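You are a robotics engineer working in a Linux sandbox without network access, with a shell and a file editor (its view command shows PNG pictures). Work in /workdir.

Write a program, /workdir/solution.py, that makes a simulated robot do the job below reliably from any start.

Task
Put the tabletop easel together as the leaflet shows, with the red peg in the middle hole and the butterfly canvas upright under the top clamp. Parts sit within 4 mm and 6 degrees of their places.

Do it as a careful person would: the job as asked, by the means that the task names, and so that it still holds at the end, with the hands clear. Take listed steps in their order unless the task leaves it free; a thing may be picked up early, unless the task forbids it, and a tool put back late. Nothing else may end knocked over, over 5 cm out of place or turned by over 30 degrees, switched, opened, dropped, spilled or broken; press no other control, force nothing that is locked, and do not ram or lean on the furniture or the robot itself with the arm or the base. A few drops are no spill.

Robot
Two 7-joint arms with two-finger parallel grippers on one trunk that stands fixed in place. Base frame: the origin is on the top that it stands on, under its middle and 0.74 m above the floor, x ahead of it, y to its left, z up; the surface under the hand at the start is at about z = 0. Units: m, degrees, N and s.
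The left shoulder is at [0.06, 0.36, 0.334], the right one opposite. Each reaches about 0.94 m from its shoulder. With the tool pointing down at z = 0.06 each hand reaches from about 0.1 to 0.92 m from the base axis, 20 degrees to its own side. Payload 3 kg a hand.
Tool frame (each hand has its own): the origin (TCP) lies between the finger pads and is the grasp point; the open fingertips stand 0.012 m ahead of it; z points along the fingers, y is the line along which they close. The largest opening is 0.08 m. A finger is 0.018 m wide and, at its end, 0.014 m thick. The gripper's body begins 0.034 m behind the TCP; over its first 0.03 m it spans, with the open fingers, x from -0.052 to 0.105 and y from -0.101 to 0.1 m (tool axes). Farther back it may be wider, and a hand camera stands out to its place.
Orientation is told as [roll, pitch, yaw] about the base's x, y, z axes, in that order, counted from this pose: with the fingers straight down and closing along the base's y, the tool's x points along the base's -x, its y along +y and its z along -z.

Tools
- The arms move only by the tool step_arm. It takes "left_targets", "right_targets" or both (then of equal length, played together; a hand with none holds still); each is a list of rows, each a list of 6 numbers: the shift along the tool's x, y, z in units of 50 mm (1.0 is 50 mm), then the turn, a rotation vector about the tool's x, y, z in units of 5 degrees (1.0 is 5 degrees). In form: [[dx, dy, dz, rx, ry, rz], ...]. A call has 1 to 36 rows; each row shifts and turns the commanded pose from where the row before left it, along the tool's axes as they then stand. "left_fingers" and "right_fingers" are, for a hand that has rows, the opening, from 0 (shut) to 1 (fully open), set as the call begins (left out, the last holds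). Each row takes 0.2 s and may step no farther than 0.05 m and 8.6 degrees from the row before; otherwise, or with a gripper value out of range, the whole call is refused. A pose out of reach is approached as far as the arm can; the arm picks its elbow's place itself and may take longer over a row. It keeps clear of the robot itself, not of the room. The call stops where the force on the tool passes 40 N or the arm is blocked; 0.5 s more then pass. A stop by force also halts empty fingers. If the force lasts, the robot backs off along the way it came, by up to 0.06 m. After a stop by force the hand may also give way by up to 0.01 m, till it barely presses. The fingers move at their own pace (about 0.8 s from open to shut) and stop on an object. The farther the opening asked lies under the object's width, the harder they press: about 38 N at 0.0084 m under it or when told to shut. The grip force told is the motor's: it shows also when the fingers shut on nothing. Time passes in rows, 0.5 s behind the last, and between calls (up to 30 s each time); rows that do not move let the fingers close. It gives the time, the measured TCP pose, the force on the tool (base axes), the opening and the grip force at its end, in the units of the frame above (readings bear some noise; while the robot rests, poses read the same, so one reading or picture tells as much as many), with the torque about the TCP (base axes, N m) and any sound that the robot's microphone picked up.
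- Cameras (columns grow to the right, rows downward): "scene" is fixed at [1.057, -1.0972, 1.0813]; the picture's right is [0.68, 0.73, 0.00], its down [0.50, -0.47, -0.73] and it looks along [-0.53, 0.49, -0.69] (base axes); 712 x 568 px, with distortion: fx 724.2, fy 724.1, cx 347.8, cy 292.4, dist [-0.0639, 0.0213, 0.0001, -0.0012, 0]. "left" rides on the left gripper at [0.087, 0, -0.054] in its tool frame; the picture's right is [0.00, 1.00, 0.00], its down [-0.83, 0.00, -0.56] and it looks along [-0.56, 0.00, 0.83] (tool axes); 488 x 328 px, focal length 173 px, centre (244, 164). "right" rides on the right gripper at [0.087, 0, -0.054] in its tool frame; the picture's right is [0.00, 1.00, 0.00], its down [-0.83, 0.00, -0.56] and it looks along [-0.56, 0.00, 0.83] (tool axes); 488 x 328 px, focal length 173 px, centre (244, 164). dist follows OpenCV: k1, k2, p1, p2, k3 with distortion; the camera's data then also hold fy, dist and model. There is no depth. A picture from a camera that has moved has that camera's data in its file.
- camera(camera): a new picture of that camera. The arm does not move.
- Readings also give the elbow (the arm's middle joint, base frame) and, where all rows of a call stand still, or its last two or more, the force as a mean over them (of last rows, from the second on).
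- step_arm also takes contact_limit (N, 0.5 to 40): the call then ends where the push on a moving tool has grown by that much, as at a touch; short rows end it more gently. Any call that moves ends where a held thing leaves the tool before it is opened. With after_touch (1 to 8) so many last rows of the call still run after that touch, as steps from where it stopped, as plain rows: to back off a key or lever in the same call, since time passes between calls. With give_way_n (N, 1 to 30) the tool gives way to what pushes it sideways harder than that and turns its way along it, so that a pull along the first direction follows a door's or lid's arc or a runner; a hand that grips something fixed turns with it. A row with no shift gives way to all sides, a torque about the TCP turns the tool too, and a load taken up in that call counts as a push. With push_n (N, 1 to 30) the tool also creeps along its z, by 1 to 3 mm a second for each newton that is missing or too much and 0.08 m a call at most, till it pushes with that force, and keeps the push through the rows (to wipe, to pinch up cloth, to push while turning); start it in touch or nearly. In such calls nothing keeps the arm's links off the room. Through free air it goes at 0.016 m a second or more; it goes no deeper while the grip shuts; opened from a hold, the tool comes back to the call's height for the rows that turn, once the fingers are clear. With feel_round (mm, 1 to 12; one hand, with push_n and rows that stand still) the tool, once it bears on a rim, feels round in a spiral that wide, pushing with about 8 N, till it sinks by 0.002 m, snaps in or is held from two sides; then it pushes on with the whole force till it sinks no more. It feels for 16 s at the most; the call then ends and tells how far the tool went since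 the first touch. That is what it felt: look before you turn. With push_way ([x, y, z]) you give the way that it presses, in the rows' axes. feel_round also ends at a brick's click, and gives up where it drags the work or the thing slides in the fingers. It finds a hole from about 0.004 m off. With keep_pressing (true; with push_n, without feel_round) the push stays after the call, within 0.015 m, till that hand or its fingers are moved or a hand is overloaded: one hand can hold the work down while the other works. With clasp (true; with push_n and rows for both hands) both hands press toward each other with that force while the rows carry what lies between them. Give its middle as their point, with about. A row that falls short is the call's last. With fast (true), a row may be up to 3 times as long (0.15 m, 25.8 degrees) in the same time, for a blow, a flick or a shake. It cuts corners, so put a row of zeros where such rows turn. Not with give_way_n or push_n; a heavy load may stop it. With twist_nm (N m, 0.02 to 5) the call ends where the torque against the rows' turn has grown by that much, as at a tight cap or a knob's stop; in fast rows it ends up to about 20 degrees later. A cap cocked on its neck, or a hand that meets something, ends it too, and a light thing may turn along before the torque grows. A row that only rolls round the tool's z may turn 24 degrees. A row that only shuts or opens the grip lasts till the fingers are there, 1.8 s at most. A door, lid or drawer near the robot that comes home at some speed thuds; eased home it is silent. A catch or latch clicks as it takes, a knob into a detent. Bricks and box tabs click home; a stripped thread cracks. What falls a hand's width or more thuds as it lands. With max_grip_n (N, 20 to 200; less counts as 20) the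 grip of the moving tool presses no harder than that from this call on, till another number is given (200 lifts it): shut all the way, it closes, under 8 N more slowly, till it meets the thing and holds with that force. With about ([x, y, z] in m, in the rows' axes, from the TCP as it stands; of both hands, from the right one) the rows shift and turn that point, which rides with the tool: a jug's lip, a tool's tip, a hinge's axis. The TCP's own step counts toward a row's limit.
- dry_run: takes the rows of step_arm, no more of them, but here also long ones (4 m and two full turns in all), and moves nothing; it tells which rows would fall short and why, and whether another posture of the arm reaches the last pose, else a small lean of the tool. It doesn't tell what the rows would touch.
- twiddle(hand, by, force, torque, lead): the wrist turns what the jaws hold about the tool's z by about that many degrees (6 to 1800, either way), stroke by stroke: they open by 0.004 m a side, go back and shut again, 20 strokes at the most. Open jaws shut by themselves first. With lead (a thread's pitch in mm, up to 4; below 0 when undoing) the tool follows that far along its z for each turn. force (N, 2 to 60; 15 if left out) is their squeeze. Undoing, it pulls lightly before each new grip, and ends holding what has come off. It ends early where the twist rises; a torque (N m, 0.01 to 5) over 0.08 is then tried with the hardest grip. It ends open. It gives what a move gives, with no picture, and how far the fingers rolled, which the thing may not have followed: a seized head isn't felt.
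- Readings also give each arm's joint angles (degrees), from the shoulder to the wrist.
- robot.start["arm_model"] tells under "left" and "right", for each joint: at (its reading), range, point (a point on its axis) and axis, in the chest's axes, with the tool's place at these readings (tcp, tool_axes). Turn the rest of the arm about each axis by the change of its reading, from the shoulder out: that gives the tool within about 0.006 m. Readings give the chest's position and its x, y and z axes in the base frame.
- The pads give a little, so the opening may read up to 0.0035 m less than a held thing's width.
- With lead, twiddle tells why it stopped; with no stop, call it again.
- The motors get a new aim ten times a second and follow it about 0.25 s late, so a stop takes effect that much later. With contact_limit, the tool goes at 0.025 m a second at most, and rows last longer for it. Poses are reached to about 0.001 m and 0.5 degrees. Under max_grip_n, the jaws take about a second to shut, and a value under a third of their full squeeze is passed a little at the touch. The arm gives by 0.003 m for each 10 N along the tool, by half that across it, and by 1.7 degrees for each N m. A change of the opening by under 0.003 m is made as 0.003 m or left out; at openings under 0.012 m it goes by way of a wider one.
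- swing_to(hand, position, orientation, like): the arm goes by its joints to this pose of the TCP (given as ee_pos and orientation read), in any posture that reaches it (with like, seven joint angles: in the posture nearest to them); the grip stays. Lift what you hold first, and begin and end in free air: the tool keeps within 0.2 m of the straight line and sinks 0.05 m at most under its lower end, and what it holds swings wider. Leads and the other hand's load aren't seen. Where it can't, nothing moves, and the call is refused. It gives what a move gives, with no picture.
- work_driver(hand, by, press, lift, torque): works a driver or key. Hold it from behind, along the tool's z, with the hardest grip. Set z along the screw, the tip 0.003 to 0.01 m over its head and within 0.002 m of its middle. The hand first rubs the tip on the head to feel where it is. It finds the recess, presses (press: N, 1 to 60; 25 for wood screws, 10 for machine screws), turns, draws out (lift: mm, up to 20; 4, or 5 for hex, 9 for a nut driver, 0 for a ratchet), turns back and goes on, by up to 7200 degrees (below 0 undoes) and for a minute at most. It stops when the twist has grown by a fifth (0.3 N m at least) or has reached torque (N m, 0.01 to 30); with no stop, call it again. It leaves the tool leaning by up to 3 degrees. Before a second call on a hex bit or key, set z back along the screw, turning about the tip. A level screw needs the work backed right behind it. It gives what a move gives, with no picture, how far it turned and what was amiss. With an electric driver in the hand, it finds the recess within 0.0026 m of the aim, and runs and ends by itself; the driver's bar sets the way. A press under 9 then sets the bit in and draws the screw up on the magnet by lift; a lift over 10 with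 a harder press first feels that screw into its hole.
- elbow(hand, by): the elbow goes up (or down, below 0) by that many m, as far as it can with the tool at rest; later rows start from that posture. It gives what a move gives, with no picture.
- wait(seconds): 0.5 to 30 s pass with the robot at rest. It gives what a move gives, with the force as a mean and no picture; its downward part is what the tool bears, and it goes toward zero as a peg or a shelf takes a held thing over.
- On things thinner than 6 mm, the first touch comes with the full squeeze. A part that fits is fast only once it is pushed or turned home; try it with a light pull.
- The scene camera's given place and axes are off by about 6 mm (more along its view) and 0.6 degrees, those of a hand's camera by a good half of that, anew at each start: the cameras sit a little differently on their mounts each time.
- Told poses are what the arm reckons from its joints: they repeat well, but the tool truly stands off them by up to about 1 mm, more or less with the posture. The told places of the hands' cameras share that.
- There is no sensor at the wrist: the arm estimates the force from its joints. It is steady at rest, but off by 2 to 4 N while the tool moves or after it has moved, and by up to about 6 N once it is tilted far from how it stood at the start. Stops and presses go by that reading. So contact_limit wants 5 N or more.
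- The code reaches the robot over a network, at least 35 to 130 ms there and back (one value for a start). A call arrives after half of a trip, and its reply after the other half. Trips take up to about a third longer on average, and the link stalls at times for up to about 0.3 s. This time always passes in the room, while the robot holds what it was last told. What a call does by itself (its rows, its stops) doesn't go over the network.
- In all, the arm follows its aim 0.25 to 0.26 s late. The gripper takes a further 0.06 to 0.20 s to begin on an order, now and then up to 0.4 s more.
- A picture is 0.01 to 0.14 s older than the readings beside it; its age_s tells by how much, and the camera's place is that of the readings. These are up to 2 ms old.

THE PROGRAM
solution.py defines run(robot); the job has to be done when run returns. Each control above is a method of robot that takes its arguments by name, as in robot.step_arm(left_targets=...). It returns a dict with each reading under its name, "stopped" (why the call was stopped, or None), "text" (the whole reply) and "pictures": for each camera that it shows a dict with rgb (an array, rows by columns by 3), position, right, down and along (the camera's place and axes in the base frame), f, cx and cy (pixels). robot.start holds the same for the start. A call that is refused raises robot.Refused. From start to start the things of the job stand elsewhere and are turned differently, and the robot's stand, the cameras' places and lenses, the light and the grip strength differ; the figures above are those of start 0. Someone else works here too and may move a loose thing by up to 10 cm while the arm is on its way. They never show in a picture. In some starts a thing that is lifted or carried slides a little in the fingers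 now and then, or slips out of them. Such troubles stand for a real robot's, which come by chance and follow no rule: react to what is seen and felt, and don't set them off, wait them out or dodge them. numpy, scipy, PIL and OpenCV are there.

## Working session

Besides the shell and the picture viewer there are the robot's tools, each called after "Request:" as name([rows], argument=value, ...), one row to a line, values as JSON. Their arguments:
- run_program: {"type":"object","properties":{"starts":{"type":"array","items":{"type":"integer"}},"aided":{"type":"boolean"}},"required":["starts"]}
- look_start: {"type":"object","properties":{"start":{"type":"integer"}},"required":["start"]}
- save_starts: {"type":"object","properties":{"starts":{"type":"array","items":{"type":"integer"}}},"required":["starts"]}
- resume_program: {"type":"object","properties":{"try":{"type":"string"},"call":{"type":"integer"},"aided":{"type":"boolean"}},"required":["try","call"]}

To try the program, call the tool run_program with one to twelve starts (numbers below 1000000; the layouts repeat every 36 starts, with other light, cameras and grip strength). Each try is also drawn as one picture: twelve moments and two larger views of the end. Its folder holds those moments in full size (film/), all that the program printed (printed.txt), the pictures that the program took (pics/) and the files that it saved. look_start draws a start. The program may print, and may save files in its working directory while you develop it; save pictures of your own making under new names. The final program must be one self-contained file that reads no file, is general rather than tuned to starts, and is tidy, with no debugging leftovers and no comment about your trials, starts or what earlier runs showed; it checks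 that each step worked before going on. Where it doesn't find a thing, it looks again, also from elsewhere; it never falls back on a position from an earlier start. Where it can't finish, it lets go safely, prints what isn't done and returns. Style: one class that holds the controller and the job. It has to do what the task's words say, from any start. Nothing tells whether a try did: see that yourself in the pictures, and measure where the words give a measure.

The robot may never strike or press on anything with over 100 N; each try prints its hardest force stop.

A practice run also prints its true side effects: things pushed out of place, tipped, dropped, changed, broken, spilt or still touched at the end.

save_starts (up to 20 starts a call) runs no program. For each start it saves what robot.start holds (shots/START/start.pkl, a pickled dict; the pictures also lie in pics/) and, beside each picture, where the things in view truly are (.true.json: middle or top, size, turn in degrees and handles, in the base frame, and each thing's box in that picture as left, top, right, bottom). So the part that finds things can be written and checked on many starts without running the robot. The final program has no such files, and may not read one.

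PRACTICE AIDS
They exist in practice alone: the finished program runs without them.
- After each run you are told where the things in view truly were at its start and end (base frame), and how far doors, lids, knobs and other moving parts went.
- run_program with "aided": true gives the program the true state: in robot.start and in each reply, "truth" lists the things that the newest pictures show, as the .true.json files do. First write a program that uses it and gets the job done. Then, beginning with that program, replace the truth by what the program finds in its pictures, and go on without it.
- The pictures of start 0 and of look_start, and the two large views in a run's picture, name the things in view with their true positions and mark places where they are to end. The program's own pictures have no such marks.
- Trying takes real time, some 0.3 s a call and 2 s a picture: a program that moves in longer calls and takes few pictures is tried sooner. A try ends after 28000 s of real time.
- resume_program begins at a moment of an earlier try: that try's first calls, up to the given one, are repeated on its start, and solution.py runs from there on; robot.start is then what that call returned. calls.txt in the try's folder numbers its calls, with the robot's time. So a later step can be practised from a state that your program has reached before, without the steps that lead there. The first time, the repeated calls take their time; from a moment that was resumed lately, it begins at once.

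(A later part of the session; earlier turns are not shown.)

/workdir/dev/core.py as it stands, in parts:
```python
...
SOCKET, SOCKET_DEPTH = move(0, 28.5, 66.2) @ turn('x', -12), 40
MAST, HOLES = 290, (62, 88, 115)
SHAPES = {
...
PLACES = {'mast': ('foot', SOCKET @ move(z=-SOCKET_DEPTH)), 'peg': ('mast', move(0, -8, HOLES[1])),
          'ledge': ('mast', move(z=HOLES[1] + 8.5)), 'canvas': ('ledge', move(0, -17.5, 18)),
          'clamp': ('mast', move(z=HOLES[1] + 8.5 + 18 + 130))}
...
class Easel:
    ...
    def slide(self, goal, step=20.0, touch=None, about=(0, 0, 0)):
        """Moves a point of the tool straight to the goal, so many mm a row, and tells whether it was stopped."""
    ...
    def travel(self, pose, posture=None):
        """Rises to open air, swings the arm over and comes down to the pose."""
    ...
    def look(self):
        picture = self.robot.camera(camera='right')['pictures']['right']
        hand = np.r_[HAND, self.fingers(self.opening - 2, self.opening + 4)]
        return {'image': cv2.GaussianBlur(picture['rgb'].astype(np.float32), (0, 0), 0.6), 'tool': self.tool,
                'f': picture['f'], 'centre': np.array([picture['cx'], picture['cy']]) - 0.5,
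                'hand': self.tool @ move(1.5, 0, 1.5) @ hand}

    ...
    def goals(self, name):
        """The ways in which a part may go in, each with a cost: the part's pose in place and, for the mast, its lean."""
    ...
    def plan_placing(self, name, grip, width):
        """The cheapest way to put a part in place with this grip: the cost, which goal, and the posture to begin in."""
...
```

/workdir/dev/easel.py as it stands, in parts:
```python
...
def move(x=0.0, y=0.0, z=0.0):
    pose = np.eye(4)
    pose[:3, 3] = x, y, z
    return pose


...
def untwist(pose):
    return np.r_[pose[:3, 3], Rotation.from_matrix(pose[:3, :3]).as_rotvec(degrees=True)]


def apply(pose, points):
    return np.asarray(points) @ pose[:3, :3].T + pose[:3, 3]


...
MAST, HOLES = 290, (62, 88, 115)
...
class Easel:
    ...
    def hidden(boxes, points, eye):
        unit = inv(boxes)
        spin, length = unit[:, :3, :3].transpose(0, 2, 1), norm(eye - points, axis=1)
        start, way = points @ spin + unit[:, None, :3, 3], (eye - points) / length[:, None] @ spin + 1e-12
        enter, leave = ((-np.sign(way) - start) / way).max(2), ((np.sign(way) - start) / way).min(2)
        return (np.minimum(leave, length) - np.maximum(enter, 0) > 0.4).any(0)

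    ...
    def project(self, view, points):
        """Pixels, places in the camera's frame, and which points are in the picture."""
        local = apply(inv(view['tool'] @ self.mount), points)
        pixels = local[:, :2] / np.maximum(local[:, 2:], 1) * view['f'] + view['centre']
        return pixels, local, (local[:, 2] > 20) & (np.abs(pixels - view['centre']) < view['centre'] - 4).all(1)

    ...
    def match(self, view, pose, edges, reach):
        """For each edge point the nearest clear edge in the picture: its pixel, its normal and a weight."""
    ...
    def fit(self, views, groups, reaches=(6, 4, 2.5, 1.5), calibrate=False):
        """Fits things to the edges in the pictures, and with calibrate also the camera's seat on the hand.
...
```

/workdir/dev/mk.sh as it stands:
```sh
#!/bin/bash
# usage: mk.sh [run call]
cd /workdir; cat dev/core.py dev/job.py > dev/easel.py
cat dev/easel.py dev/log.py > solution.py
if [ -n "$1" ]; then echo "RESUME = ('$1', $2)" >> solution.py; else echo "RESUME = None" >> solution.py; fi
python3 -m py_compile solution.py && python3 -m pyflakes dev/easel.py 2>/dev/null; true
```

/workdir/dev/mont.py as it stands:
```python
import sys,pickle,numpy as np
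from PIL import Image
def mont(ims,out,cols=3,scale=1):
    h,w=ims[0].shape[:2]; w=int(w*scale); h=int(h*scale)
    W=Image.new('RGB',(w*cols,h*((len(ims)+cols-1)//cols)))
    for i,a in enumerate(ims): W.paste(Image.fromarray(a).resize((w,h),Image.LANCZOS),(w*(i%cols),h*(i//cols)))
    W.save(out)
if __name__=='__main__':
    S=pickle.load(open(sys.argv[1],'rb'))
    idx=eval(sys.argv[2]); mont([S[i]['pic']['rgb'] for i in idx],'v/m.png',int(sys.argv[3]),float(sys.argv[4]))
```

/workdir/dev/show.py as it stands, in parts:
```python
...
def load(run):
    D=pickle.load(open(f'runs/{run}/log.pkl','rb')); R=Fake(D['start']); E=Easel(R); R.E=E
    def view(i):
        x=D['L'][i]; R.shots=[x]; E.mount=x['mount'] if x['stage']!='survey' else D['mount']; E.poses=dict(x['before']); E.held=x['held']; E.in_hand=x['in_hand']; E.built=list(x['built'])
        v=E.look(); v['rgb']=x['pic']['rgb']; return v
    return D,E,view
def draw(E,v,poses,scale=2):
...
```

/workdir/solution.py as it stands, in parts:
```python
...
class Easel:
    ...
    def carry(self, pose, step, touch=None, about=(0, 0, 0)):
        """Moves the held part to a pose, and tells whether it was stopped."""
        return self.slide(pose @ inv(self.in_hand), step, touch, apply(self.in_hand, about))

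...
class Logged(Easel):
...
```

```bash
cd /workdir; grep -v "take.*slide\|take.*fit" runs/012_start39/notes.txt | cut -c1-210 | sed -n 14,200p; grep "STOP \|TROUB\|SOUND" runs/012_start38/notes.txt | cut -c1-200
```

```text
[38 put foot] slide err [ 0.3 -0.5 -0.  -0.1 -0.2 -0. ] F [0.2, 2.9, -3.6] w 56.1 q [-44  24 -12 132  19  49   9] STOPPED
[38 put foot] PROBE depth 12/10 at [ 0.4 -0.   0.7] True
[40 put foot] slide err [ 0.1 -0.1 -0.4 -0.1 -0.2 -0. ] F [1.3, 2.4, -4.0] w 71.9 q [-44  19 -14 128  16  57  11] 
[41 check foot] fit v [10] foot 0.59 [ 0.6  0.1 -0.7  0.2 -0.2 -0. ]
[41 check foot] rel None
[41 take mast] BEGIN
[41 take mast] grip [  0.   2. 276. 105. 105. -36.] 24 46 [ 47.  28.  16. 124. -23.  81.  -5.]
[52 put mast] BEGIN
[53 put mast] slide err [-0.6  0.2  0.3  0.1 -0.1  0.3] F [1.2, 0.5, -2.9] w 23.8 q [ 46  23  16 123 -18  88 -13] 
[57 sight mast] fit v [14] foot 0.60 [ 0.8 -1.1 -0.1  0.  -0.   0.3] mast 0.75 [ 0.9 -0.6 -0.5  0.   0.4 -0. ]
[58 put mast] slide err [-0.1  0.1 -0.2 -0.1  0.1 -0. ] F [-0.2, 0.2, -1.9] w 23.8 q [ -40   11  -10  101    7  106 -147] 
[58 put mast] PROBE entry
[60 put mast] STOP row 11 : the force on the tool changed by as much as [0.9, 1.2, -2.3] w 23.8 33.0 at [ 387. -698.  334.] t 78.5
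[60 put mast] slide err [-0.4 -0.4  0.3 -0.2  0.   0. ] F [0.9, 1.2, -2.3] w 23.8 q [ -40   11   -9  102    7  105 -147] STOPPED
[60 put mast] PROBE depth 3.2
[61 put mast] slide err [-0.3  0.4  0.2 -0.3  0.4  0.1] F [-0.7, -0.6, -3.8] w 23.8 q [ -39   10   -9  103    8  104 -146] 
[61 put mast] PROBE corner [-14.4 -10.5  37.9]
[62 put mast] slide err [ 0.1  0.8  1.5 -0.1 -0.  -0.1] F [0.0, 1.2, -2.3] w 23.8 q [ -52   24  -13   88   18  118 -165] 
[62 put mast] PROBE corner [-15.2 -13.1  36. ]
[63 put mast] slide err [ 0.2 -0.   1.1 -0.1 -0.1 -0. ] F [1.8, 1.8, -2.0] w 23.8 q [ -52   24  -13   90   17  117 -166] 
[63 put mast] PROBE corner [-14.8 -12.2  25. ]
[64 put mast] slide err [ 0.6 -0.3  1.4  0.  -0.2 -0.1] F [1.0, 3.7, -2.2] w 23.8 q [ -52   24  -13   92   17  114 -166] 
[65 put mast] STOP row 6 : the force on the tool changed by as much as  [0.9, 2.0, -1.2] w 23.8 33.3 at [ 333. -767.  298.] t 89.6
[65 put mast] slide err [-0.5 -0.2  0.4  0.   0.1 -0.1] F [0.9, 2.0, -1.2] w 23.8 q [ -52   24  -13   93   17  113 -167] STOPPED
[65 put mast] PROBE corner [-14.1  -9.8   0.9]
[67 put mast] slide err [ 0.2  1.   0.9  0.   0.1 -0.1] F [0.0, 3.4, -2.9] w 39.6 q [ -55   32  -13   75   18  124 -166] 
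[68 check mast] fit v [16] foot 0.67 [-1.1  0.1 -0.  -0.1  0.   0.6]
[68 check mast] fit v [16] mast 0.82 [ 0.9  2.4 -1.3 -0.5 -0.1 -0.1]
[68 check mast] rel [ 0.1  0.4 -0.3 -0.4  0.1 -0.6]
[68 take peg] BEGIN
[68 take peg] grip [   0.  -18.    8. -116.  116.   21.] 17 39 [  27.   14.   13.  142.   18.   39. -148.]
[80 put peg] BEGIN
[87 sight peg] fit v [20] foot 0.64 mast 0.59 [ 0.2  1.3 -0.6 -0.   0.  -0.4] peg 0.51 [ 0.3 -0.3 -0.1  0.   0.2  0. ]
[87 sight peg] fit v [20] mast 0.63 [ 0.3  0.1  0.3 -0.2 -0.  -0.1]
[88 put peg] slide err [-0.5  0.1  0.4  0.  -0.2 -0.1] F [1.8, 0.3, -0.6] w 16.3 q [-18  17 -16 136 -44  68  61] 
[88 put peg] PROBE entry
[90 put peg] slide err [ 1.2  0.1 -0.1  0.1 -0.2 -0.1] F [0.5, 3.4, 0.9] w 16.3 q [-18  18 -16 134 -44  67  61] 
[90 put peg] PROBE depth 12/24 at [ -0.1 -13.1  -0.2] False
[90 put peg] PROBE entry
[92 put peg] slide err [ 1.1 -0.  -0.7  0.  -0.2 -0.2] F [0.7, 3.6, 2.6] w 16.3 q [-19  19 -16 133 -44  67  60] 
[92 put peg] PROBE depth 20/24 at [-0.  -5.3  0.4] False
[92 put peg] PROBE entry
[94 put peg] slide err [ 1.2 -0.1 -0.7  0.  -0.3 -0.1] F [1.3, 3.3, 2.2] w 16.3 q [-19  20 -16 133 -44  66  60] 
[94 put peg] PROBE depth 23/24 at [ 0.1 -1.8  0.3] False
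[94 put peg] PROBE entry
[97 put peg] slide err [ 0.5  0.4  0.   0.  -0.2 -0.1] F [-0.8, -0.4, -2.2] w 32.3 q [-16  18 -14 128 -40  74  58] 
[98 check peg] fit v [25] foot 0.67 [ 0.2  0.6  0.1 -0.1  0.1 -0. ]
[98 check peg] fit v [25] peg 0.09 [-0.6  0.5  0.8 -0.1 -0.  -0.1]
[98 check peg] rel [ -1.3  -1.4   0.2   0.1 -55.1   0.1]
[98 take ledge] BEGIN
[98 take ledge] grip [  62.  -20.   17.   -0. -135.   -0.] 32.2 54.2 [-11.   9.  -2. 154.  45.  56.  17.]
[110 put ledge] BEGIN
[115 put ledge] slide err [-0.4  0.5  0.4  0.3  0.2 -0.1] F [-0.2, 3.0, 1.5] w 31.7 q [-54 -20 -22 139  40  72  83] 
[116 sight ledge] fit v [29] foot 0.56 mast 0.56 peg 0.25 [ 0.2 -0.   0.2  0.1  0.  -0.4] ledge 0.75 [ 0.6 -0.3 -0.8  0.1 -0.2  0. ]
[116 sight ledge] fit v [29] mast 0.59 peg 0.26 [ 0.3 -0.3  0.1 -0.2 -0.1  0.9]
[117 put ledge] slide err [-0.5 -0.3  0.1 -0.2  0.1  0.1] F [0.8, 3.9, -1.1] w 31.7 q [-53 -11 -24 135  44  71  78] 
[117 put ledge] PROBE entry
[119 put ledge] slide err [-0.1  0.3  0.6 -0.1  0.   0.1] F [0.1, 2.0, 0.3] w 31.7 q [-53 -10 -25 136  44  70  76] 
[119 put ledge] PROBE depth 12/197 at [ -0.3   0.5 185. ] False
[121 put ledge] slide err [-1.4  0.   1.4 -0.1  0.   0.1] F [1.3, 2.6, 1.2] w 31.7 q [-51   7 -25 146  62  58  51] 
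[121 put ledge] PROBE depth 193/197 at [0.  0.2 2.1] False
[122 put ledge] slide err [-1.   0.2  1.3 -0.1 -0.   0. ] F [0.9, 4.7, 1.2] w 31.7 q [-51   7 -25 145  63  58  50] 
[122 put ledge] PROBE depth 197/197 at [-0.2  0.2 -1.1] False
[124 put ledge] slide err [-2.   0.5  1.3 -0.1 -0.   0. ] F [1.3, 2.9, -1.2] w 47.7 q [-54   2 -29 144  53  62  55] 
[125 check ledge] fit v [31] foot 0.73 [-0.6 -0.7 -0.4  0.   0.1  0.3]
[125 check ledge] fit v [31] ledge 0.27 [-1.8 -1.8 -5.4 -1.   3.8 -1.1]
[125 check ledge] rel [-2.  -1.5 -6.5 -1.   3.8 -1.2]
[125 take canvas] BEGIN
[125 take canvas] grip [  54.    0.  122.   -0. -138.   -0.] 17 39 [ 49.   3.  20. 138. -11.  81.  -9.]
[138 put canvas] BEGIN
[144 put canvas] slide err [0.3 0.2 1.1 0.1 0.3 0.1] F [0.5, 3.1, 0.1] w 16.7 q [-56 -16 -22 147  46  65  74] 
[145 sight canvas] fit v [35] foot 0.48 mast 0.79 peg 0.00 ledge 0.15 [-0.  -1.   0.3  0.2  0.   0.6] canvas 0.72 [-0.3 -0.5 -0.2 -0.   0.2 -0.1]
[145 sight canvas] fit v [35] mast 0.80 peg 0.00 ledge 0.17 [ 0.1 -0.9 -0.3 -0.2 -0.   0.7]
[146 put canvas] slide err [ 0.6  0.1  0.   0.1 -0.1  0.1] F [0.0, 4.2, -0.7] w 16.7 q [-55  -5 -23 139  49  67  70] 
[146 put canvas] PROBE entry
[148 put canvas] slide err [ 0.4 -0.1 -0.3  0.  -0.   0. ] F [1.7, 4.9, 0.5] w 16.7 q [-54  -4 -23 139  50  66  68] 
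[148 put canvas] PROBE depth 8/12 at [-0.  -0.6  4.4] False
[149 put canvas] slide err [ 0.5 -0.1 -0.3 -0.1 -0.   0. ] F [1.5, 4.5, 0.4] w 16.7 q [-54  -4 -23 139  50  66  68] 
[149 put canvas] PROBE depth 8/12 at [-0.  -0.4  4.5] False
[150 put canvas] slide err [ 0.7  0.2  0.5  0.  -0.   0. ] F [1.2, 3.3, 2.3] w 16.7 q [-54  -4 -23 140  50  66  68] 
[150 put canvas] PROBE depth 12/12 at [-0.8  0.   0.6] False
[152 put canvas] slide err [ 0.5  0.6 -0.3 -0.1 -0.   0. ] F [2.2, 3.7, -1.1] w 32.8 q [-57  -6 -26 135  44  73  70] 
[153 check canvas] fit v [37] foot 0.72 [-1.  -0.5 -0.4  0.1  0.  -0.7]
[153 check canvas] fit v [37] canvas 0.39 [ 1.3  5.4 -2.   1.7  0.2 -0.6]
[153 check canvas] rel [ 0.5  5.4 -1.4  1.7  0.1 -0.7]
[153 take clamp] BEGIN
[153 take clamp] grip [   0.  -20.   17. -109. -109.  -31.] 52 74 [ 19.  21.  15. 130.  -8.  64. -11.]
[165 put clamp] BEGIN
[171 put clamp] slide err [ 0.4  0.3 -0.9  0.2 -0.  -0.1] F [2.2, 1.9, -0.9] w 51.5 q [ -34  -27  -16  145  -22   47 -139] 
[172 sight clamp] fit v [41] foot 0.62 mast 0.47 peg 0.00 ledge 0.00 canvas 0.21 [-1.1  1.  -0.2 -0.  -0.  -0.2] clamp 0.73 [ 0.2 -0.5 -0.3  0.2  1.1 -0. ]
[172 sight clamp] fit v [41] mast 0.47 peg 0.00 ledge 0.00 canvas 0.21 [-0.1 -0.4  0.  -0.1  0.  -0. ]
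[173 put clamp] slide err [ 0.2 -0.1  0.2 -0.2  0.2 -0.2] F [3.0, 1.6, 1.3] w 51.5 q [ -34  -19  -20  142  -21   42 -141] 
[173 put clamp] PROBE entry
[175 put clamp] slide err [ 0.1 -0.5 -0.2 -0.2  0.3 -0.2] F [0.4, 1.7, -0.1] w 51.5 q [ -34  -19  -20  144  -22   40 -140] 
[175 put clamp] PROBE depth 12/50 at [-0.4  0.1 37.8] False
[176 put clamp] slide err [-0.3 -0.5  0.2 -0.2  0.3 -0.2] F [2.7, 0.1, -1.0] w 51.5 q [ -34  -17  -20  147  -23   35 -138] 
[176 put clamp] PROBE depth 46/50 at [-0.5 -0.1  3.8] False
[177 put clamp] slide err [ 0.5  0.1 -0.2 -0.2  0.3 -0.2] F [3.5, 2.0, 1.4] w 51.5 q [ -34  -17  -20  148  -23   35 -138] 
[177 put clamp] PROBE depth 49/50 at [0.1 0.4 1. ] False
[179 put clamp] slide err [ 0.4 -0.1 -0.3  0.  -0.1 -0.1] F [2.7, 1.6, -0.6] w 67.3 q [ -33  -25  -18  145  -22   45 -138] 
[180 check clamp] fit v [43] foot 0.64 [ 0.3  0.8 -0.2  0.   0.   0.1]
[180 check clamp] fit v [43] clamp 0.38 [-1.7  1.   1.3  1.2 -0.4  0.2]
[180 check clamp] rel [-1.5  1.3  2.3  1.5 -0.7  0.3]
[31 put foot] STOP stopped : the held thing left the tool; the commanded pose is n [0.6, -1.0, 1.4] w 4.7 0.1 at [ 365. -628.  109.] t 39.2
[31 put foot] TROUBLE the foot slipped out of the fingers
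[59 put foot] STOP row 7 : the force on the tool changed by as much as  [0.4, -1.0, -1.3] w 39.9 29.9 at [ 382. -716.   54.] t 69.0
[70 take mast] STOP row 7 : the force on the tool changed by as much as  [1.5, -1.1, 2.2] w 45.9 0.1 at [328. -83.  24.] t 86.4
[70 take mast] TROUBLE the fingers met something on their way to the mast
[103 put mast] STOP row 11 : the force on the tool changed by as much as [1.0, -0.8, 2.3] w 23.7 30.7 at [ 446. -700.  332.] t 130.6
[108 put mast] STOP row 7 : the force on the tool changed by as much as  [0.1, -0.8, 2.1] w 23.7 30.1 at [ 393. -770.  294.] t 141.8
[133 put peg] STOP row 5 : the force on the tool changed by as much as  [4.5, -2.7, 2.6] w 16.3 29.8 at [ 382. -685.  126.] t 175.4
[192 take clamp] TROUBLE the clamp is not where it was
```

View /workdir/runs/012_start39/film.png

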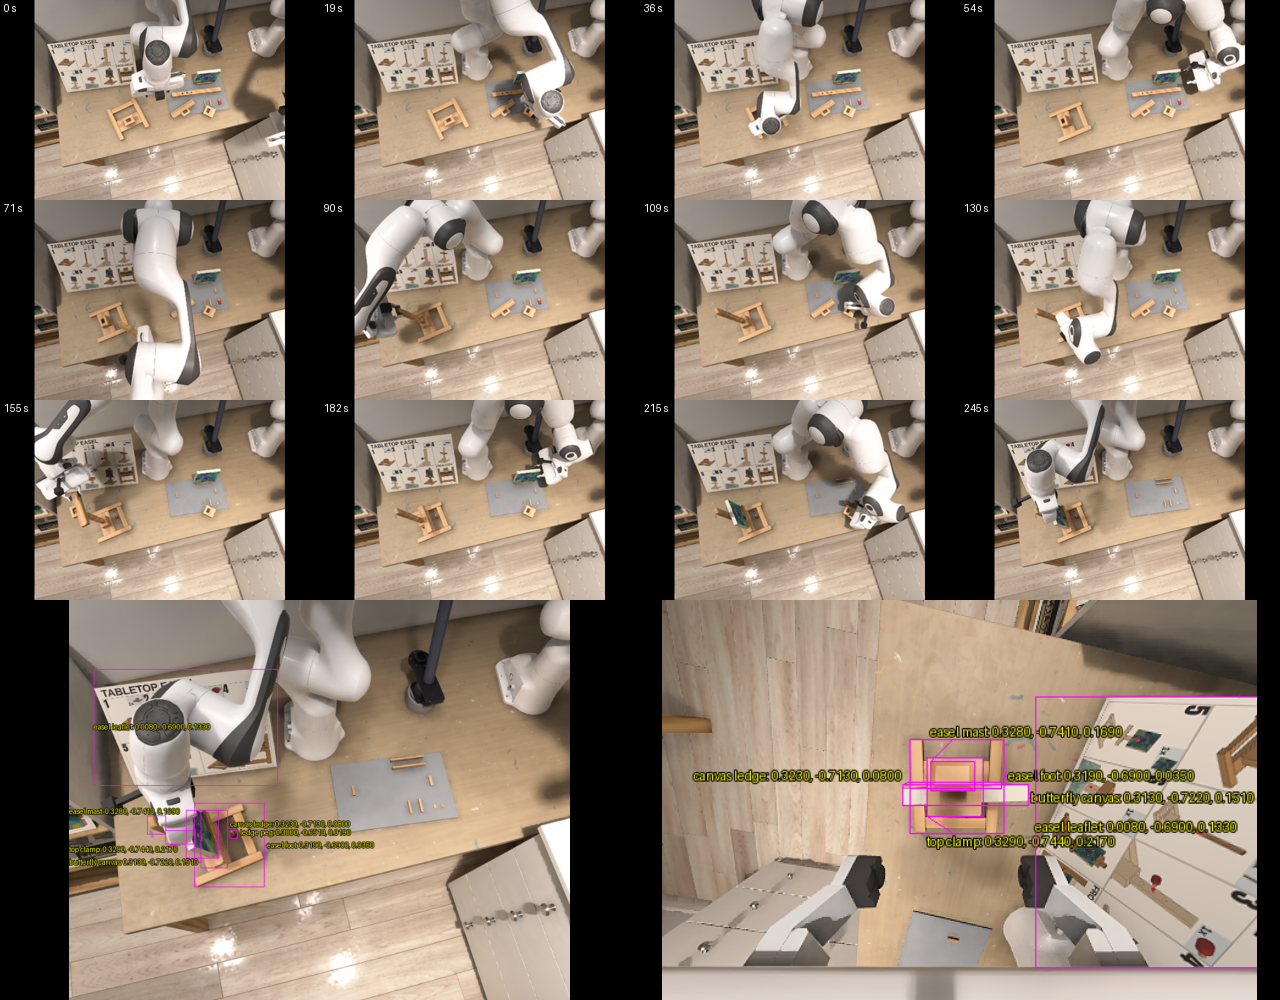

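```bash
cd /workdir; python3 dev/show.py 012_start39 "[20,21,22,23,24,25]" 3 2 "(110,380,30,300)"; grep "peg" runs/012_start38/notes.txt | grep "put\|sight" | cut -c1-200; python3 - <<'EOF'
import pickle
D=pickle.load(open('runs/012_start39/log.pkl','rb'))
for i in range(20,26): print(i,[(t['name'][-4:],t['centre'],t.get('tilt')) for t in D['L'][i]['truth'] if t['name'] in('easel foot','easel mast','ledge peg')])
EOF
```

```text
[123 put peg] BEGIN
[130 sight peg] fit v [31] foot 0.62 mast 0.69 [-1.5  1.  -0.3 -0.   0.1 -0.6] peg 0.45 [-0.1 -0.  -0.5  0.  -0.2  0. ]
[130 sight peg] fit v [31] mast 0.78 [ 0.5  0.   0.3 -0.2 -0.2  0.1]
[131 put peg] slide err [-0.2 -0.1  0.9  0.2 -0.1 -0. ] F [4.3, -2.7, 3.2] w 16.3 q [-15  23 -15 126 -39  72  59] 
[131 put peg] PROBE entry
[133 put peg] STOP row 5 : the force on the tool changed by as much as  [4.5, -2.7, 2.6] w 16.3 29.8 at [ 382. -685.  126.] t 175.4
[133 put peg] slide err [ 0.1 -0.3  0.2  0.2 -0.1 -0. ] F [4.5, -2.7, 2.6] w 16.3 q [-15  24 -15 125 -39  72  58] STOPPED
[133 put peg] PROBE depth 12/24 at [  0.3 -20.8  -0.2] True
[133 put peg] PROBE entry
[136 put peg] slide err [ 0.3  0.1  0.1  0.2 -0.1 -0.1] F [2.9, -2.8, 2.5] w 32.2 q [-13  23 -13 119 -35  79  57] 
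[152 sight ledge] fit v [38] foot 0.35 mast 0.70 peg 0.00 [-0.6  0.4  0.1  0.  -0.1 -1. ] ledge 0.79 [-0.1 -1.5 -0.3 -0.3 -0.5  0. ]
[152 sight ledge] fit v [38] mast 0.72 peg 0.00 [-0.4 -0.   0.1 -0.1  0.1  0.6]
[177 sight canvas] fit v [44] foot 0.59 mast 0.70 peg 0.00 ledge 0.23 [ 0.4 -0.2  0.1  0.1  0.1  0.5] canvas 0.74 [-0.5 -1.  -0.4 -0.   0.2  0. ]
[177 sight canvas] fit v [44] mast 0.71 peg 0.00 ledge 0.27 [ 0.6 -1.1 -0.4 -0.3 -0.2 -0.1]
[215 sight clamp] fit v [54] foot 0.49 mast 0.64 peg 0.03 ledge 0.53 canvas 0.29 [-1.9  0.8 -0.   0.   0.   0.7] clamp 0.72 [-0.3 -0.9  0.3 -0.4  0.1  0.1]
[215 sight clamp] fit v [54] mast 0.64 peg 0.05 ledge 0.52 canvas 0.27 [-0.4 -0.4  0.1 -0.1  0.1 -0.1]
20 [('foot', [0.319, -0.689, 0.035], 0), ('mast', [0.328, -0.74, 0.169], 13), (' peg', [0.336, -0.658, 0.143], 78)]
21 [('foot', [0.319, -0.689, 0.035], 0), ('mast', [0.328, -0.74, 0.169], 13), (' peg', [0.32, -0.699, 0.118], 78)]
22 [('foot', [0.32, -0.693, 0.041], 4), ('mast', [0.331, -0.753, 0.171], 17), (' peg', [0.322, -0.709, 0.115], 78)]
23 [('foot', [0.321, -0.697, 0.049], 9), ('mast', [0.333, -0.768, 0.172], 22), (' peg', [0.324, -0.717, 0.114], 78)]
24 [('foot', [0.321, -0.699, 0.052], 11), ('mast', [0.334, -0.775, 0.172], 24), (' peg', [0.324, -0.72, 0.113], 78)]
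25 [('foot', [0.319, -0.69, 0.035], 0), ('mast', [0.328, -0.741, 0.169], 13), (' peg', [0.3, -0.651, 0.019], 180)]
```

View /workdir/v/m.png

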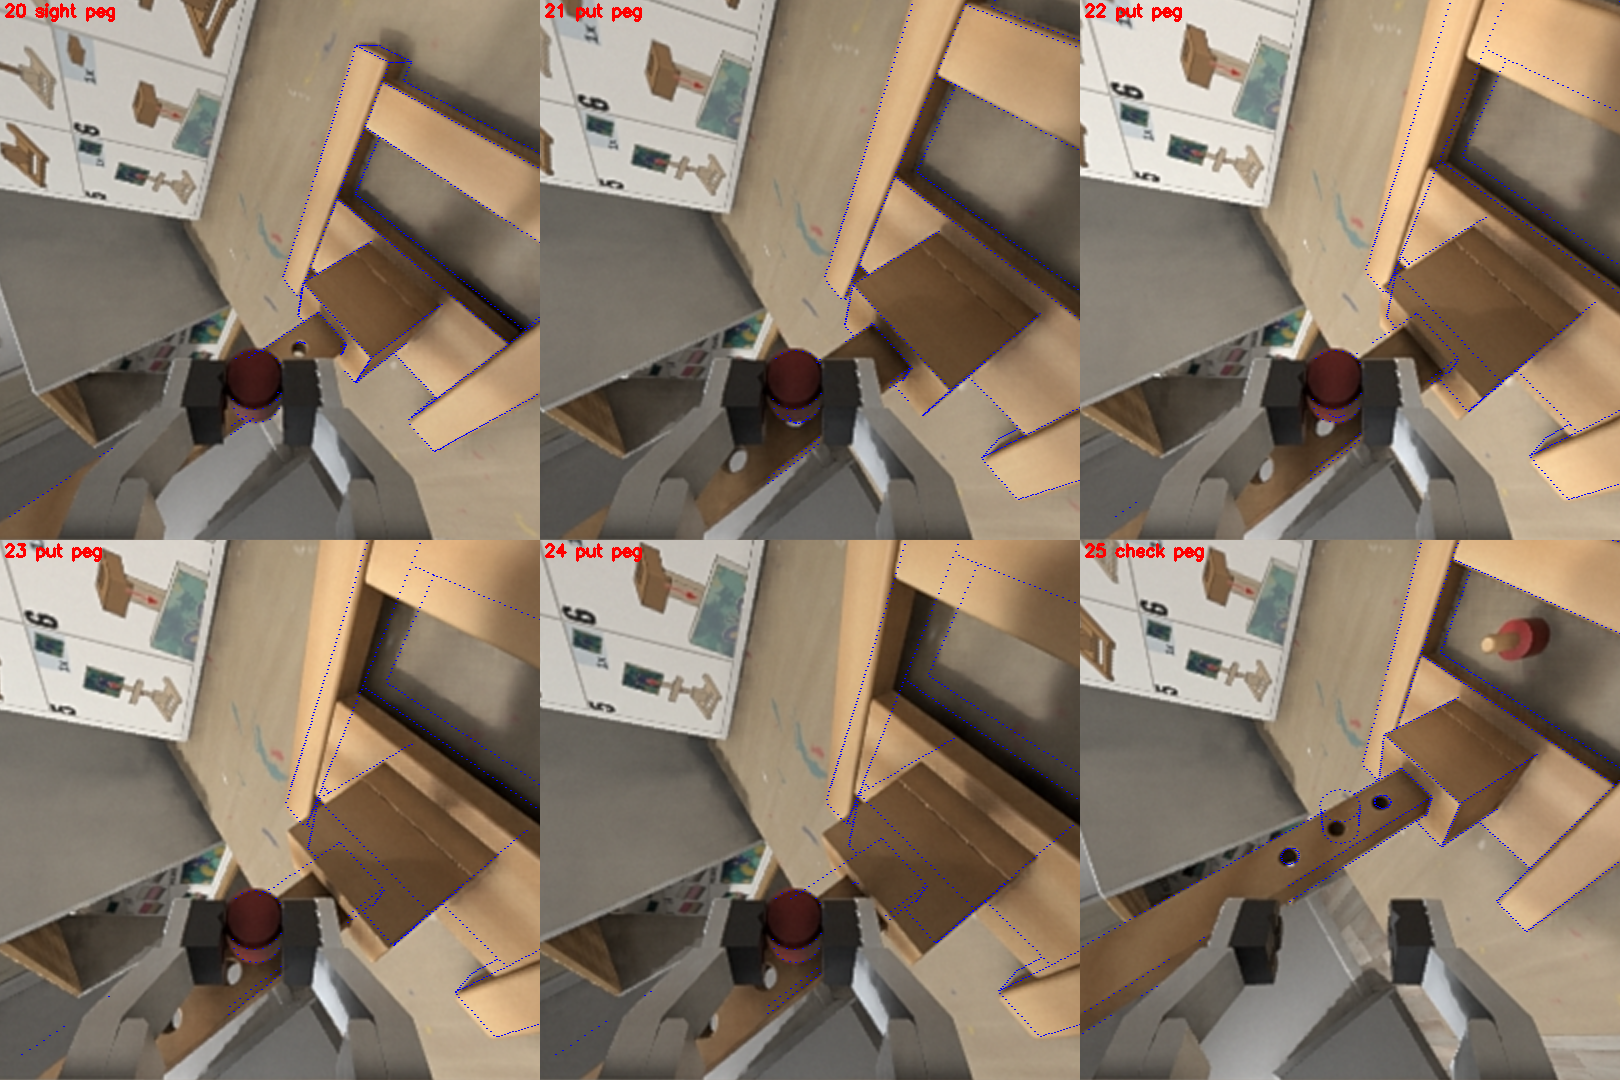

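```bash
cd /workdir; cat > dev/t3.py <<'EOF'
from show import *
np.set_printoptions(precision=2)
def hole_offsets(E,v,T):
    out=[]
    eye=apply(inv(T),(v['tool']@E.mount)[:3,3]); y=8*np.sign(eye[1])
    for z in HOLES:
        e=E.edges['mast']; e=e[(np.abs(e[:,0,1]-y)<.1)&(np.abs(np.hypot(e[:,0,0],e[:,0,2]-z)-4)<.01)]
        px,loc,ins=E.project(v,apply(T,e[:,0]))
        if not ins.all() or E.hidden(v['hand'],apply(T,e[:,0]),(v['tool']@E.mount)[:3,3]).any(): out.append(None); continue
        p=np.zeros(3)
        for reach in (3,2,1.5,1.5):
            def pts(p):
                q=e.copy(); q[:,0]=np.array([0,y,z])+(e[:,0]-(0,y,z))*(1+p[2]/4)+(p[0],0,p[1]); return q
            f,ac,w=E.match(v,T,pts(p),reach)
            r=lambda p:((f-E.project(v,apply(T,pts(p)[:,0]))[0])*ac).sum(1)*w
            from scipy.optimize import least_squares
            p=least_squares(r,p,loss='cauchy',f_scale=.4).x
        out.append(p+(0,z,4))
    return out
full=None
for run in ('012_start38','012_start39'):
    D,E,view=load(run); full=E.edges['mast'].copy()
    bare=full[~((np.abs(full[:,0,0])<5)&(full[:,0,2]>40)&(full[:,0,2]<130))]
    for i,x in enumerate(D['L']):
        if 'mast' in x.get('after',{}) and x['held']!='mast':
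            v=view(i); T=x['after']['mast']
            E.edges['mast']=bare
            P,s=E.fit([v],[({'mast':T},T@move(z=145),(2,2,2 if x['stage']=='take mast' else .01,1,1,1))],(2.5,1.5))
            E.edges['mast']=full
            print(run[-2:],i,x['stage'],round(s['mast'],2),untwist(inv(T)@P['mast'])[:3],*hole_offsets(E,v,P['mast']))
D,E,view=load('012_start39'); ims=[]
for i,c in ((17,None),(18,None),(19,None),(21,None),(25,(330,80))):
    v=view(i); x=D['L'][i]; T=x['tool']@x['in_hand'] if x['held'] else x['after']['peg']
    c=c or E.project(v,apply(T,[(0,0,0)]))[0][0].astype(int)
    for P in ({},{'peg':T}):
        ims.append(draw(E,v,P,5)[(c[1]-35)*5:(c[1]+35)*5,(c[0]-32)*5:(c[0]+32)*5])
mont(ims[::2]+ims[1::2],'v/m.png',5,1)
EOF
python3 dev/t3.py
```

```text
38 17 take mast 0.84 [-0.11  0.22  0.89] [ 0.04 59.82  4.1 ] [ 0.06 85.41  4.23] [  0.01 111.28   4.17]
38 18 take mast 0.9 [ 0.25 -2.87  0.58] [-0.49 61.73  0.  ] [-1.29 87.75 -0.01] [ -0.58 111.97   2.8 ]
38 22 take mast 0.82 [-0.07  0.18  0.56] [ 0.15 61.18  4.17] [ 0.04 87.4   4.25] [ -0.01 113.65   4.26]
38 23 take mast 0.83 [-0.25 -1.21  0.67] [-0.   59.19  4.23] [ 0.02 85.62  4.36] [ -0.05 112.09   4.29]
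38 24 take mast 0.83 [ 0.19 -1.37  0.25] None None [ -0.13 112.42   4.38]
38 27 check mast 0.86 [ 0.02 -0.06  0.  ] None [ 0.03 88.01  4.02] [  0.16 113.59   4.17]
38 31 sight peg 0.64 [-0.04 -0.02  0.  ] None [ 0.23 85.29  7.45] None
38 38 sight ledge 0.46 [-0.88 -1.41  0.  ] [-4.19 92.48  1.01] [-1.76 93.17  0.65] [ -1.72 121.58   0.27]
38 44 sight canvas 0.72 [-0.21  0.62  0.  ] [-2.67 61.75  6.79] [ 3.56 87.66  7.76] [ -0.37 113.46   4.2 ]
38 54 sight clamp 0.3 [-1.4   0.03  0.  ] [-1.8  39.6   4.35] [ 4.75 45.75  1.55] [ -4.97 128.14   3.84]
39 11 take mast 0.85 [ 0.05 -0.01  0.55] [ 0.09 60.47  3.79] [-0.04 86.25  3.95] [  0.01 112.13   3.91]
39 12 take mast 0.89 [-0.61 -1.98  0.4 ] [ 0.24 58.24  3.9 ] [ 0.14 84.65  4.13] [  0.09 110.89   4.1 ]
39 13 take mast 0.85 [-0.4  -3.18  0.31] None None [  0.19 110.72   4.15]
39 16 check mast 0.83 [-0.03 -1.14  0.  ] None None [ -0.11 113.22   4.01]
39 20 sight peg 0.56 [0.45 0.9  0.  ] None [-1.66 82.6   0.  ] None
39 29 sight ledge 0.47 [-0.68  1.12  0.  ] [-0.47 73.88 -0.04] [-0.72 74.01  0.2 ] [ -1.19 114.72   0.43]
39 35 sight canvas 0.82 [-0.9   1.59  0.  ] [-1.49 59.39  0.49] [ 0.75 88.33  0.17] [ -0.48 113.43   0.36]
39 41 sight clamp 0.48 [-0.68 -0.74  0.  ] [ 64.64 159.32  72.19] [ -0.33 199.48   2.06] [  0.56 199.69   1.34]
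```

View /workdir/v/m.png

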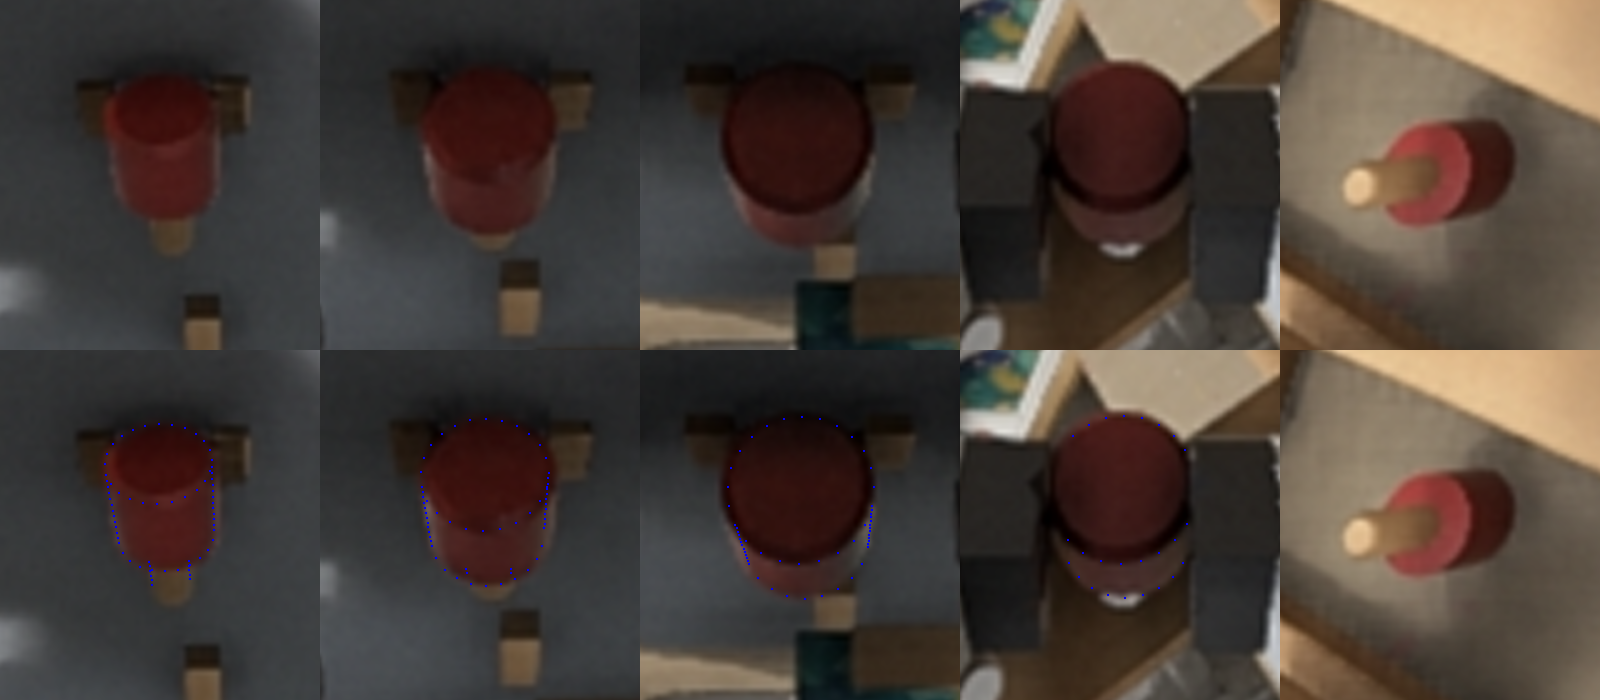

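```bash
cd /workdir; sed -i 's/MAST, HOLES = 290, (62, 88, 115)/MAST, HOLES = 290, (62, 88, 114)/' dev/core.py; dev/mk.sh 012_start39 80; cat >> solution.py <<'EOF'
def tilt(s):
    t={x['name']:x for x in s.L[-1]['truth']}
    return t['easel foot'].get('tilt'), t['easel foot']['centre']
def build(s):
    name='peg'
    cost, index, posture = s.plan_placing(name, inv(s.in_hand), s.held_width)
    def goal(): return s.goals(name)[index][1]
    def away(d,b=0): return goal() @ move(y=-26-b) @ inv(s.in_hand) @ move(z=-d)
    s.travel(away(65), posture)
    for dx,dz in [(0,0),(0,1),(0,2),(0,3),(0,-1),(0,-2),(1,1),(2,1),(-1,1),(-2,1),(0,.5),(0,1.5)]:
        s.slide(away(65)); v=s.look()
        easel = {p: s.poses[p] for p in s.built}
        s.poses.update(s.fit([v], [(easel, move(*easel['foot'][:3, 3]), (3, 3, 0.5, 0.1, 0.1, 2))])[0])
        s.poses.update(s.fit([v], [({'mast':s.poses['mast']}, s.poses['foot'] @ SOCKET @ move(z=-20), (1, 1, 1, 1, 1, 1))], (4, 2.5, 1.5))[0])
        off=move(*s.poses['mast'][:3,:3]@(dx,0,dz)); H=s.poses['mast']@PLACES['peg'][1]
        s.carry(off@goal()@move(y=-26),10); s.carry(off@goal()@move(y=-12),1.5)
        tip=apply(inv(H)@s.tool@s.in_hand,(0,20,0)); F=s.reply['right_wrist_force']
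        s.look(); print(dx,dz,'tip',tip,tilt(s),F)
        s.carry(off@goal()@move(y=-26),3)
Logged.build=build
EOF
```

```text
(no output)
```

Request:
resume_program(try="012_start39", call=80, aided=true)

```text
start 39: the program ran to its end; ended at 207 s after 78 calls; force stops 0; side effects: easel peg is still touched; picture: runs/013_start39/film.png
truly, at the start (base frame, m): easel foot middle [0.322, -0.592, 0.035], turned -76.0 degrees; easel mast middle [0.264, -0.178, 0.021], turned 174.0 degrees; ledge peg middle [0.345, -0.065, 0.015], turned 84.0 degrees; canvas ledge middle [0.353, -0.278, 0.019], turned -69.0 degrees; butterfly canvas middle [0.205, -0.111, 0.071], turned 84.0 degrees; top clamp middle [0.391, -0.143, 0.016], turned 139.0 degrees; easel parts board middle [0.279, -0.179, 0.01], turned 84.0 degrees
truly, at the end (base frame, m): easel foot middle [0.326, -0.739, 0.035], turned -168.0 degrees; easel mast middle [0.336, -0.79, 0.169], turned -168.0 degrees; ledge peg middle [0.326, -0.741, 0.123], turned -150.0 degrees; canvas ledge middle [0.353, -0.278, 0.019], turned -68.0 degrees; butterfly canvas middle [0.204, -0.112, 0.071], turned 84.0 degrees; top clamp middle [0.391, -0.143, 0.016], turned 139.0 degrees; easel leaflet middle [0.008, -0.69, 0.133], turned 85.0 degrees
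0 0 tip [-0.   7.8  0.4] (0, [0.319, -0.689, 0.035]) [3.9, 1.8, 0.2]
0 1 tip [-0.6  6.2  3.7] (4, [0.319, -0.693, 0.04]) [0.5, 5.9, 5.0]
0 2 tip [0.2 7.6 2. ] (0, [0.319, -0.699, 0.035]) [1.7, -0.1, -1.6]
0 3 tip [0.5 7.8 3.2] (0, [0.319, -0.706, 0.035]) [1.2, 1.6, -0.7]
0 -1 tip [ 0.1  8.  -0.7] (0, [0.319, -0.706, 0.035]) [1.0, 1.7, -1.7]
0 -2 tip [-0.6  6.4 -0.1] (0, [0.319, -0.707, 0.035]) [0.9, 1.3, -2.6]
1 1 tip [0.9 6.4 1.8] (4, [0.32, -0.709, 0.041]) [0.7, 4.7, -0.5]
2 1 tip [2.5 6.8 1.8] (4, [0.322, -0.715, 0.041]) [1.4, 3.3, 1.4]
-1 1 tip [-1.   7.5  1.6] (0, [0.321, -0.724, 0.035]) [2.1, 0.5, -3.1]
-2 1 tip [-2.6  6.8  3.1] (4, [0.322, -0.727, 0.041]) [-0.1, 4.4, 4.4]
0 0.5 tip [0.5 8.1 1.5] (0, [0.325, -0.732, 0.035]) [1.8, 0.8, -5.6]
0 1.5 tip [-0.3  7.6  2.6] (0, [0.326, -0.739, 0.035]) [0.4, 2.9, -2.6]
built 2 cpu 1
```

```bash
cd /workdir; dev/mk.sh 012_start39 80; cat >> solution.py <<'EOF'
def tilt(s,k=-1):
    t={x['name']:x for x in s.L[k]['truth']}
    return np.r_[t['easel foot'].get('tilt'), np.multiply(t['easel foot']['centre'],1000)]
def build(s):
    name='peg'
    cost, index, posture = s.plan_placing(name, inv(s.in_hand), s.held_width)
    def goal(): return s.goals(name)[index][1]
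    def away(d,b=0): return goal() @ move(y=-26-b) @ inv(s.in_hand) @ move(z=-d)
    s.travel(away(65), posture)
    for dx,dz,y in [(0,-.5,0),(0,-1.5,-14),(0,-2.5,-14),(.7,-.5,-14),(-.7,-.5,-14),(1.4,-.5,-14),(-1.4,-.5,-14),(0,.5,-14),(0,-2,-14),(0,0,-14),(0,-1,-14),(0,-.5,2)]:
        s.slide(away(65)); v=s.look()
        easel = {p: s.poses[p] for p in s.built}
        s.poses.update(s.fit([v], [(easel, move(*easel['foot'][:3, 3]), (3, 3, 0.5, 0.1, 0.1, 2))])[0])
        s.poses.update(s.fit([v], [({'mast':s.poses['mast']}, s.poses['foot'] @ SOCKET @ move(z=-20), (1, 1, 1, 1, 1, 1))], (4, 2.5, 1.5))[0])
        H=s.poses['mast']@PLACES['peg'][1]; off=np.array([dx,0,dz]); tips=[]
        def to(y,step): 
            s.carry(move(*H[:3,:3]@off)@goal()@move(y=y),step); tips.append(apply(inv(H)@s.tool@s.in_hand,(0,20,0)))
        to(-36,10); to(-26,2); off=off+((dx,0,dz)-tips[-1])*(1,0,1); to(-21.5,1.5); to(y,1.5)
        F=s.reply['right_wrist_force']
        s.look(); print(dx,dz,*tips,tilt(s)-tilt(s,-2))
        to(-26,3)
Logged.build=build
EOF
```

```text
(no output)
```

Request:
resume_program(try="012_start39", call=80, aided=true)

```text
start 39: the program ran to its end; ended at 238 s after 102 calls; force stops 0; side effects: easel peg is still touched; picture: runs/014_start39/film.png
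truly, at the start (base frame, m): easel foot middle [0.322, -0.592, 0.035], turned -76.0 degrees; easel mast middle [0.264, -0.178, 0.021], turned 174.0 degrees; ledge peg middle [0.345, -0.065, 0.015], turned 84.0 degrees; canvas ledge middle [0.353, -0.278, 0.019], turned -69.0 degrees; butterfly canvas middle [0.205, -0.111, 0.071], turned 84.0 degrees; top clamp middle [0.391, -0.143, 0.016], turned 139.0 degrees; easel parts board middle [0.279, -0.179, 0.01], turned 84.0 degrees
truly, at the end (base frame, m): easel foot middle [0.331, -0.722, 0.035], turned -173.0 degrees; easel mast middle [0.337, -0.773, 0.169], turned -173.0 degrees; ledge peg middle [0.33, -0.725, 0.122], turned -152.0 degrees; canvas ledge middle [0.353, -0.278, 0.019], turned -68.0 degrees; butterfly canvas middle [0.204, -0.112, 0.071], turned 84.0 degrees; top clamp middle [0.391, -0.143, 0.016], turned 139.0 degrees; easel leaflet middle [0.008, -0.69, 0.133], turned 85.0 degrees
0 -0.5 [  0.2 -16.7  -0.5] [ 0.6 -5.5 -0.6] [-0.3 -1.7 -0.4] [-0.8 18.7 -0.1] [0. 0. 0. 0.]
0 -1.5 [  1.  -15.8  -1.1] [ 0.4 -5.9 -1.6] [ 0.7 -1.9 -1.6] [-0.5  4.2  1.1] [ 2.  0. -2.  3.]
0 -2.5 [  0.5 -15.9  -3. ] [-0.  -6.1 -2.8] [ 0.6 -1.4 -2.6] [ 0.3  6.  -1.1] [ 0.  0. -1.  0.]
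0.7 -0.5 [  0.8 -15.5   0. ] [ 1.  -5.1 -0.2] [ 0.  -0.4 -0.3] [ 0.5  7.  -0. ] [ 0.  0. -1.  0.]
-0.7 -0.5 [ -0.6 -13.8   0.4] [-0.2 -4.3 -0.3] [-0.8  0.3 -0. ] [-0.8  8.4  0. ] [ 0.  1. -2.  0.]
1.4 -0.5 [  1.6 -14.2   0.8] [ 1.6 -3.   0.5] [ 1.5  1.3 -0.7] [ 1.2  8.3 -0.6] [ 0. -1.  0.  0.]
-1.4 -0.5 [ -1.4 -13.1   0.7] [-0.9 -2.7  0.3] [-1.7  0.4 -0.6] [-1.9  7.2  2.7] [ 5.  1. -4.  7.]
0 0.5 [ -0.2 -12.4   1.1] [-0.3 -2.4  1. ] [-0.1  2.5  0.4] [-0.4  9.5  1. ] [ 0.  2. -7.  0.]
0 -2 [ -0.3 -12.4  -0.2] [-0.5 -2.3 -0.8] [ 0.1  2.2 -2.4] [-0.2  8.2  0. ] [ 3.  0. -2.  5.]
0 0 [ -0.4 -11.6   1.5] [-0.5 -1.2  1.7] [-0.4  2.1 -0.3] [-0.3  8.4  1.4] [ 4.  0. -3.  6.]
0 -1 [ -0.9 -11.6   0.5] [-0.8 -1.4  0.9] [-0.   2.2 -1.4] [0.1 9.  1. ] [ 4.  0. -3.  6.]
0 -0.5 [ -0.2 -11.3   1.2] [ 0.1 -1.   0.9] [-0.5  2.5  0.1] [-1.  26.9  1. ] [ 14.   3. -14.  20.]
built 2 cpu 1
```

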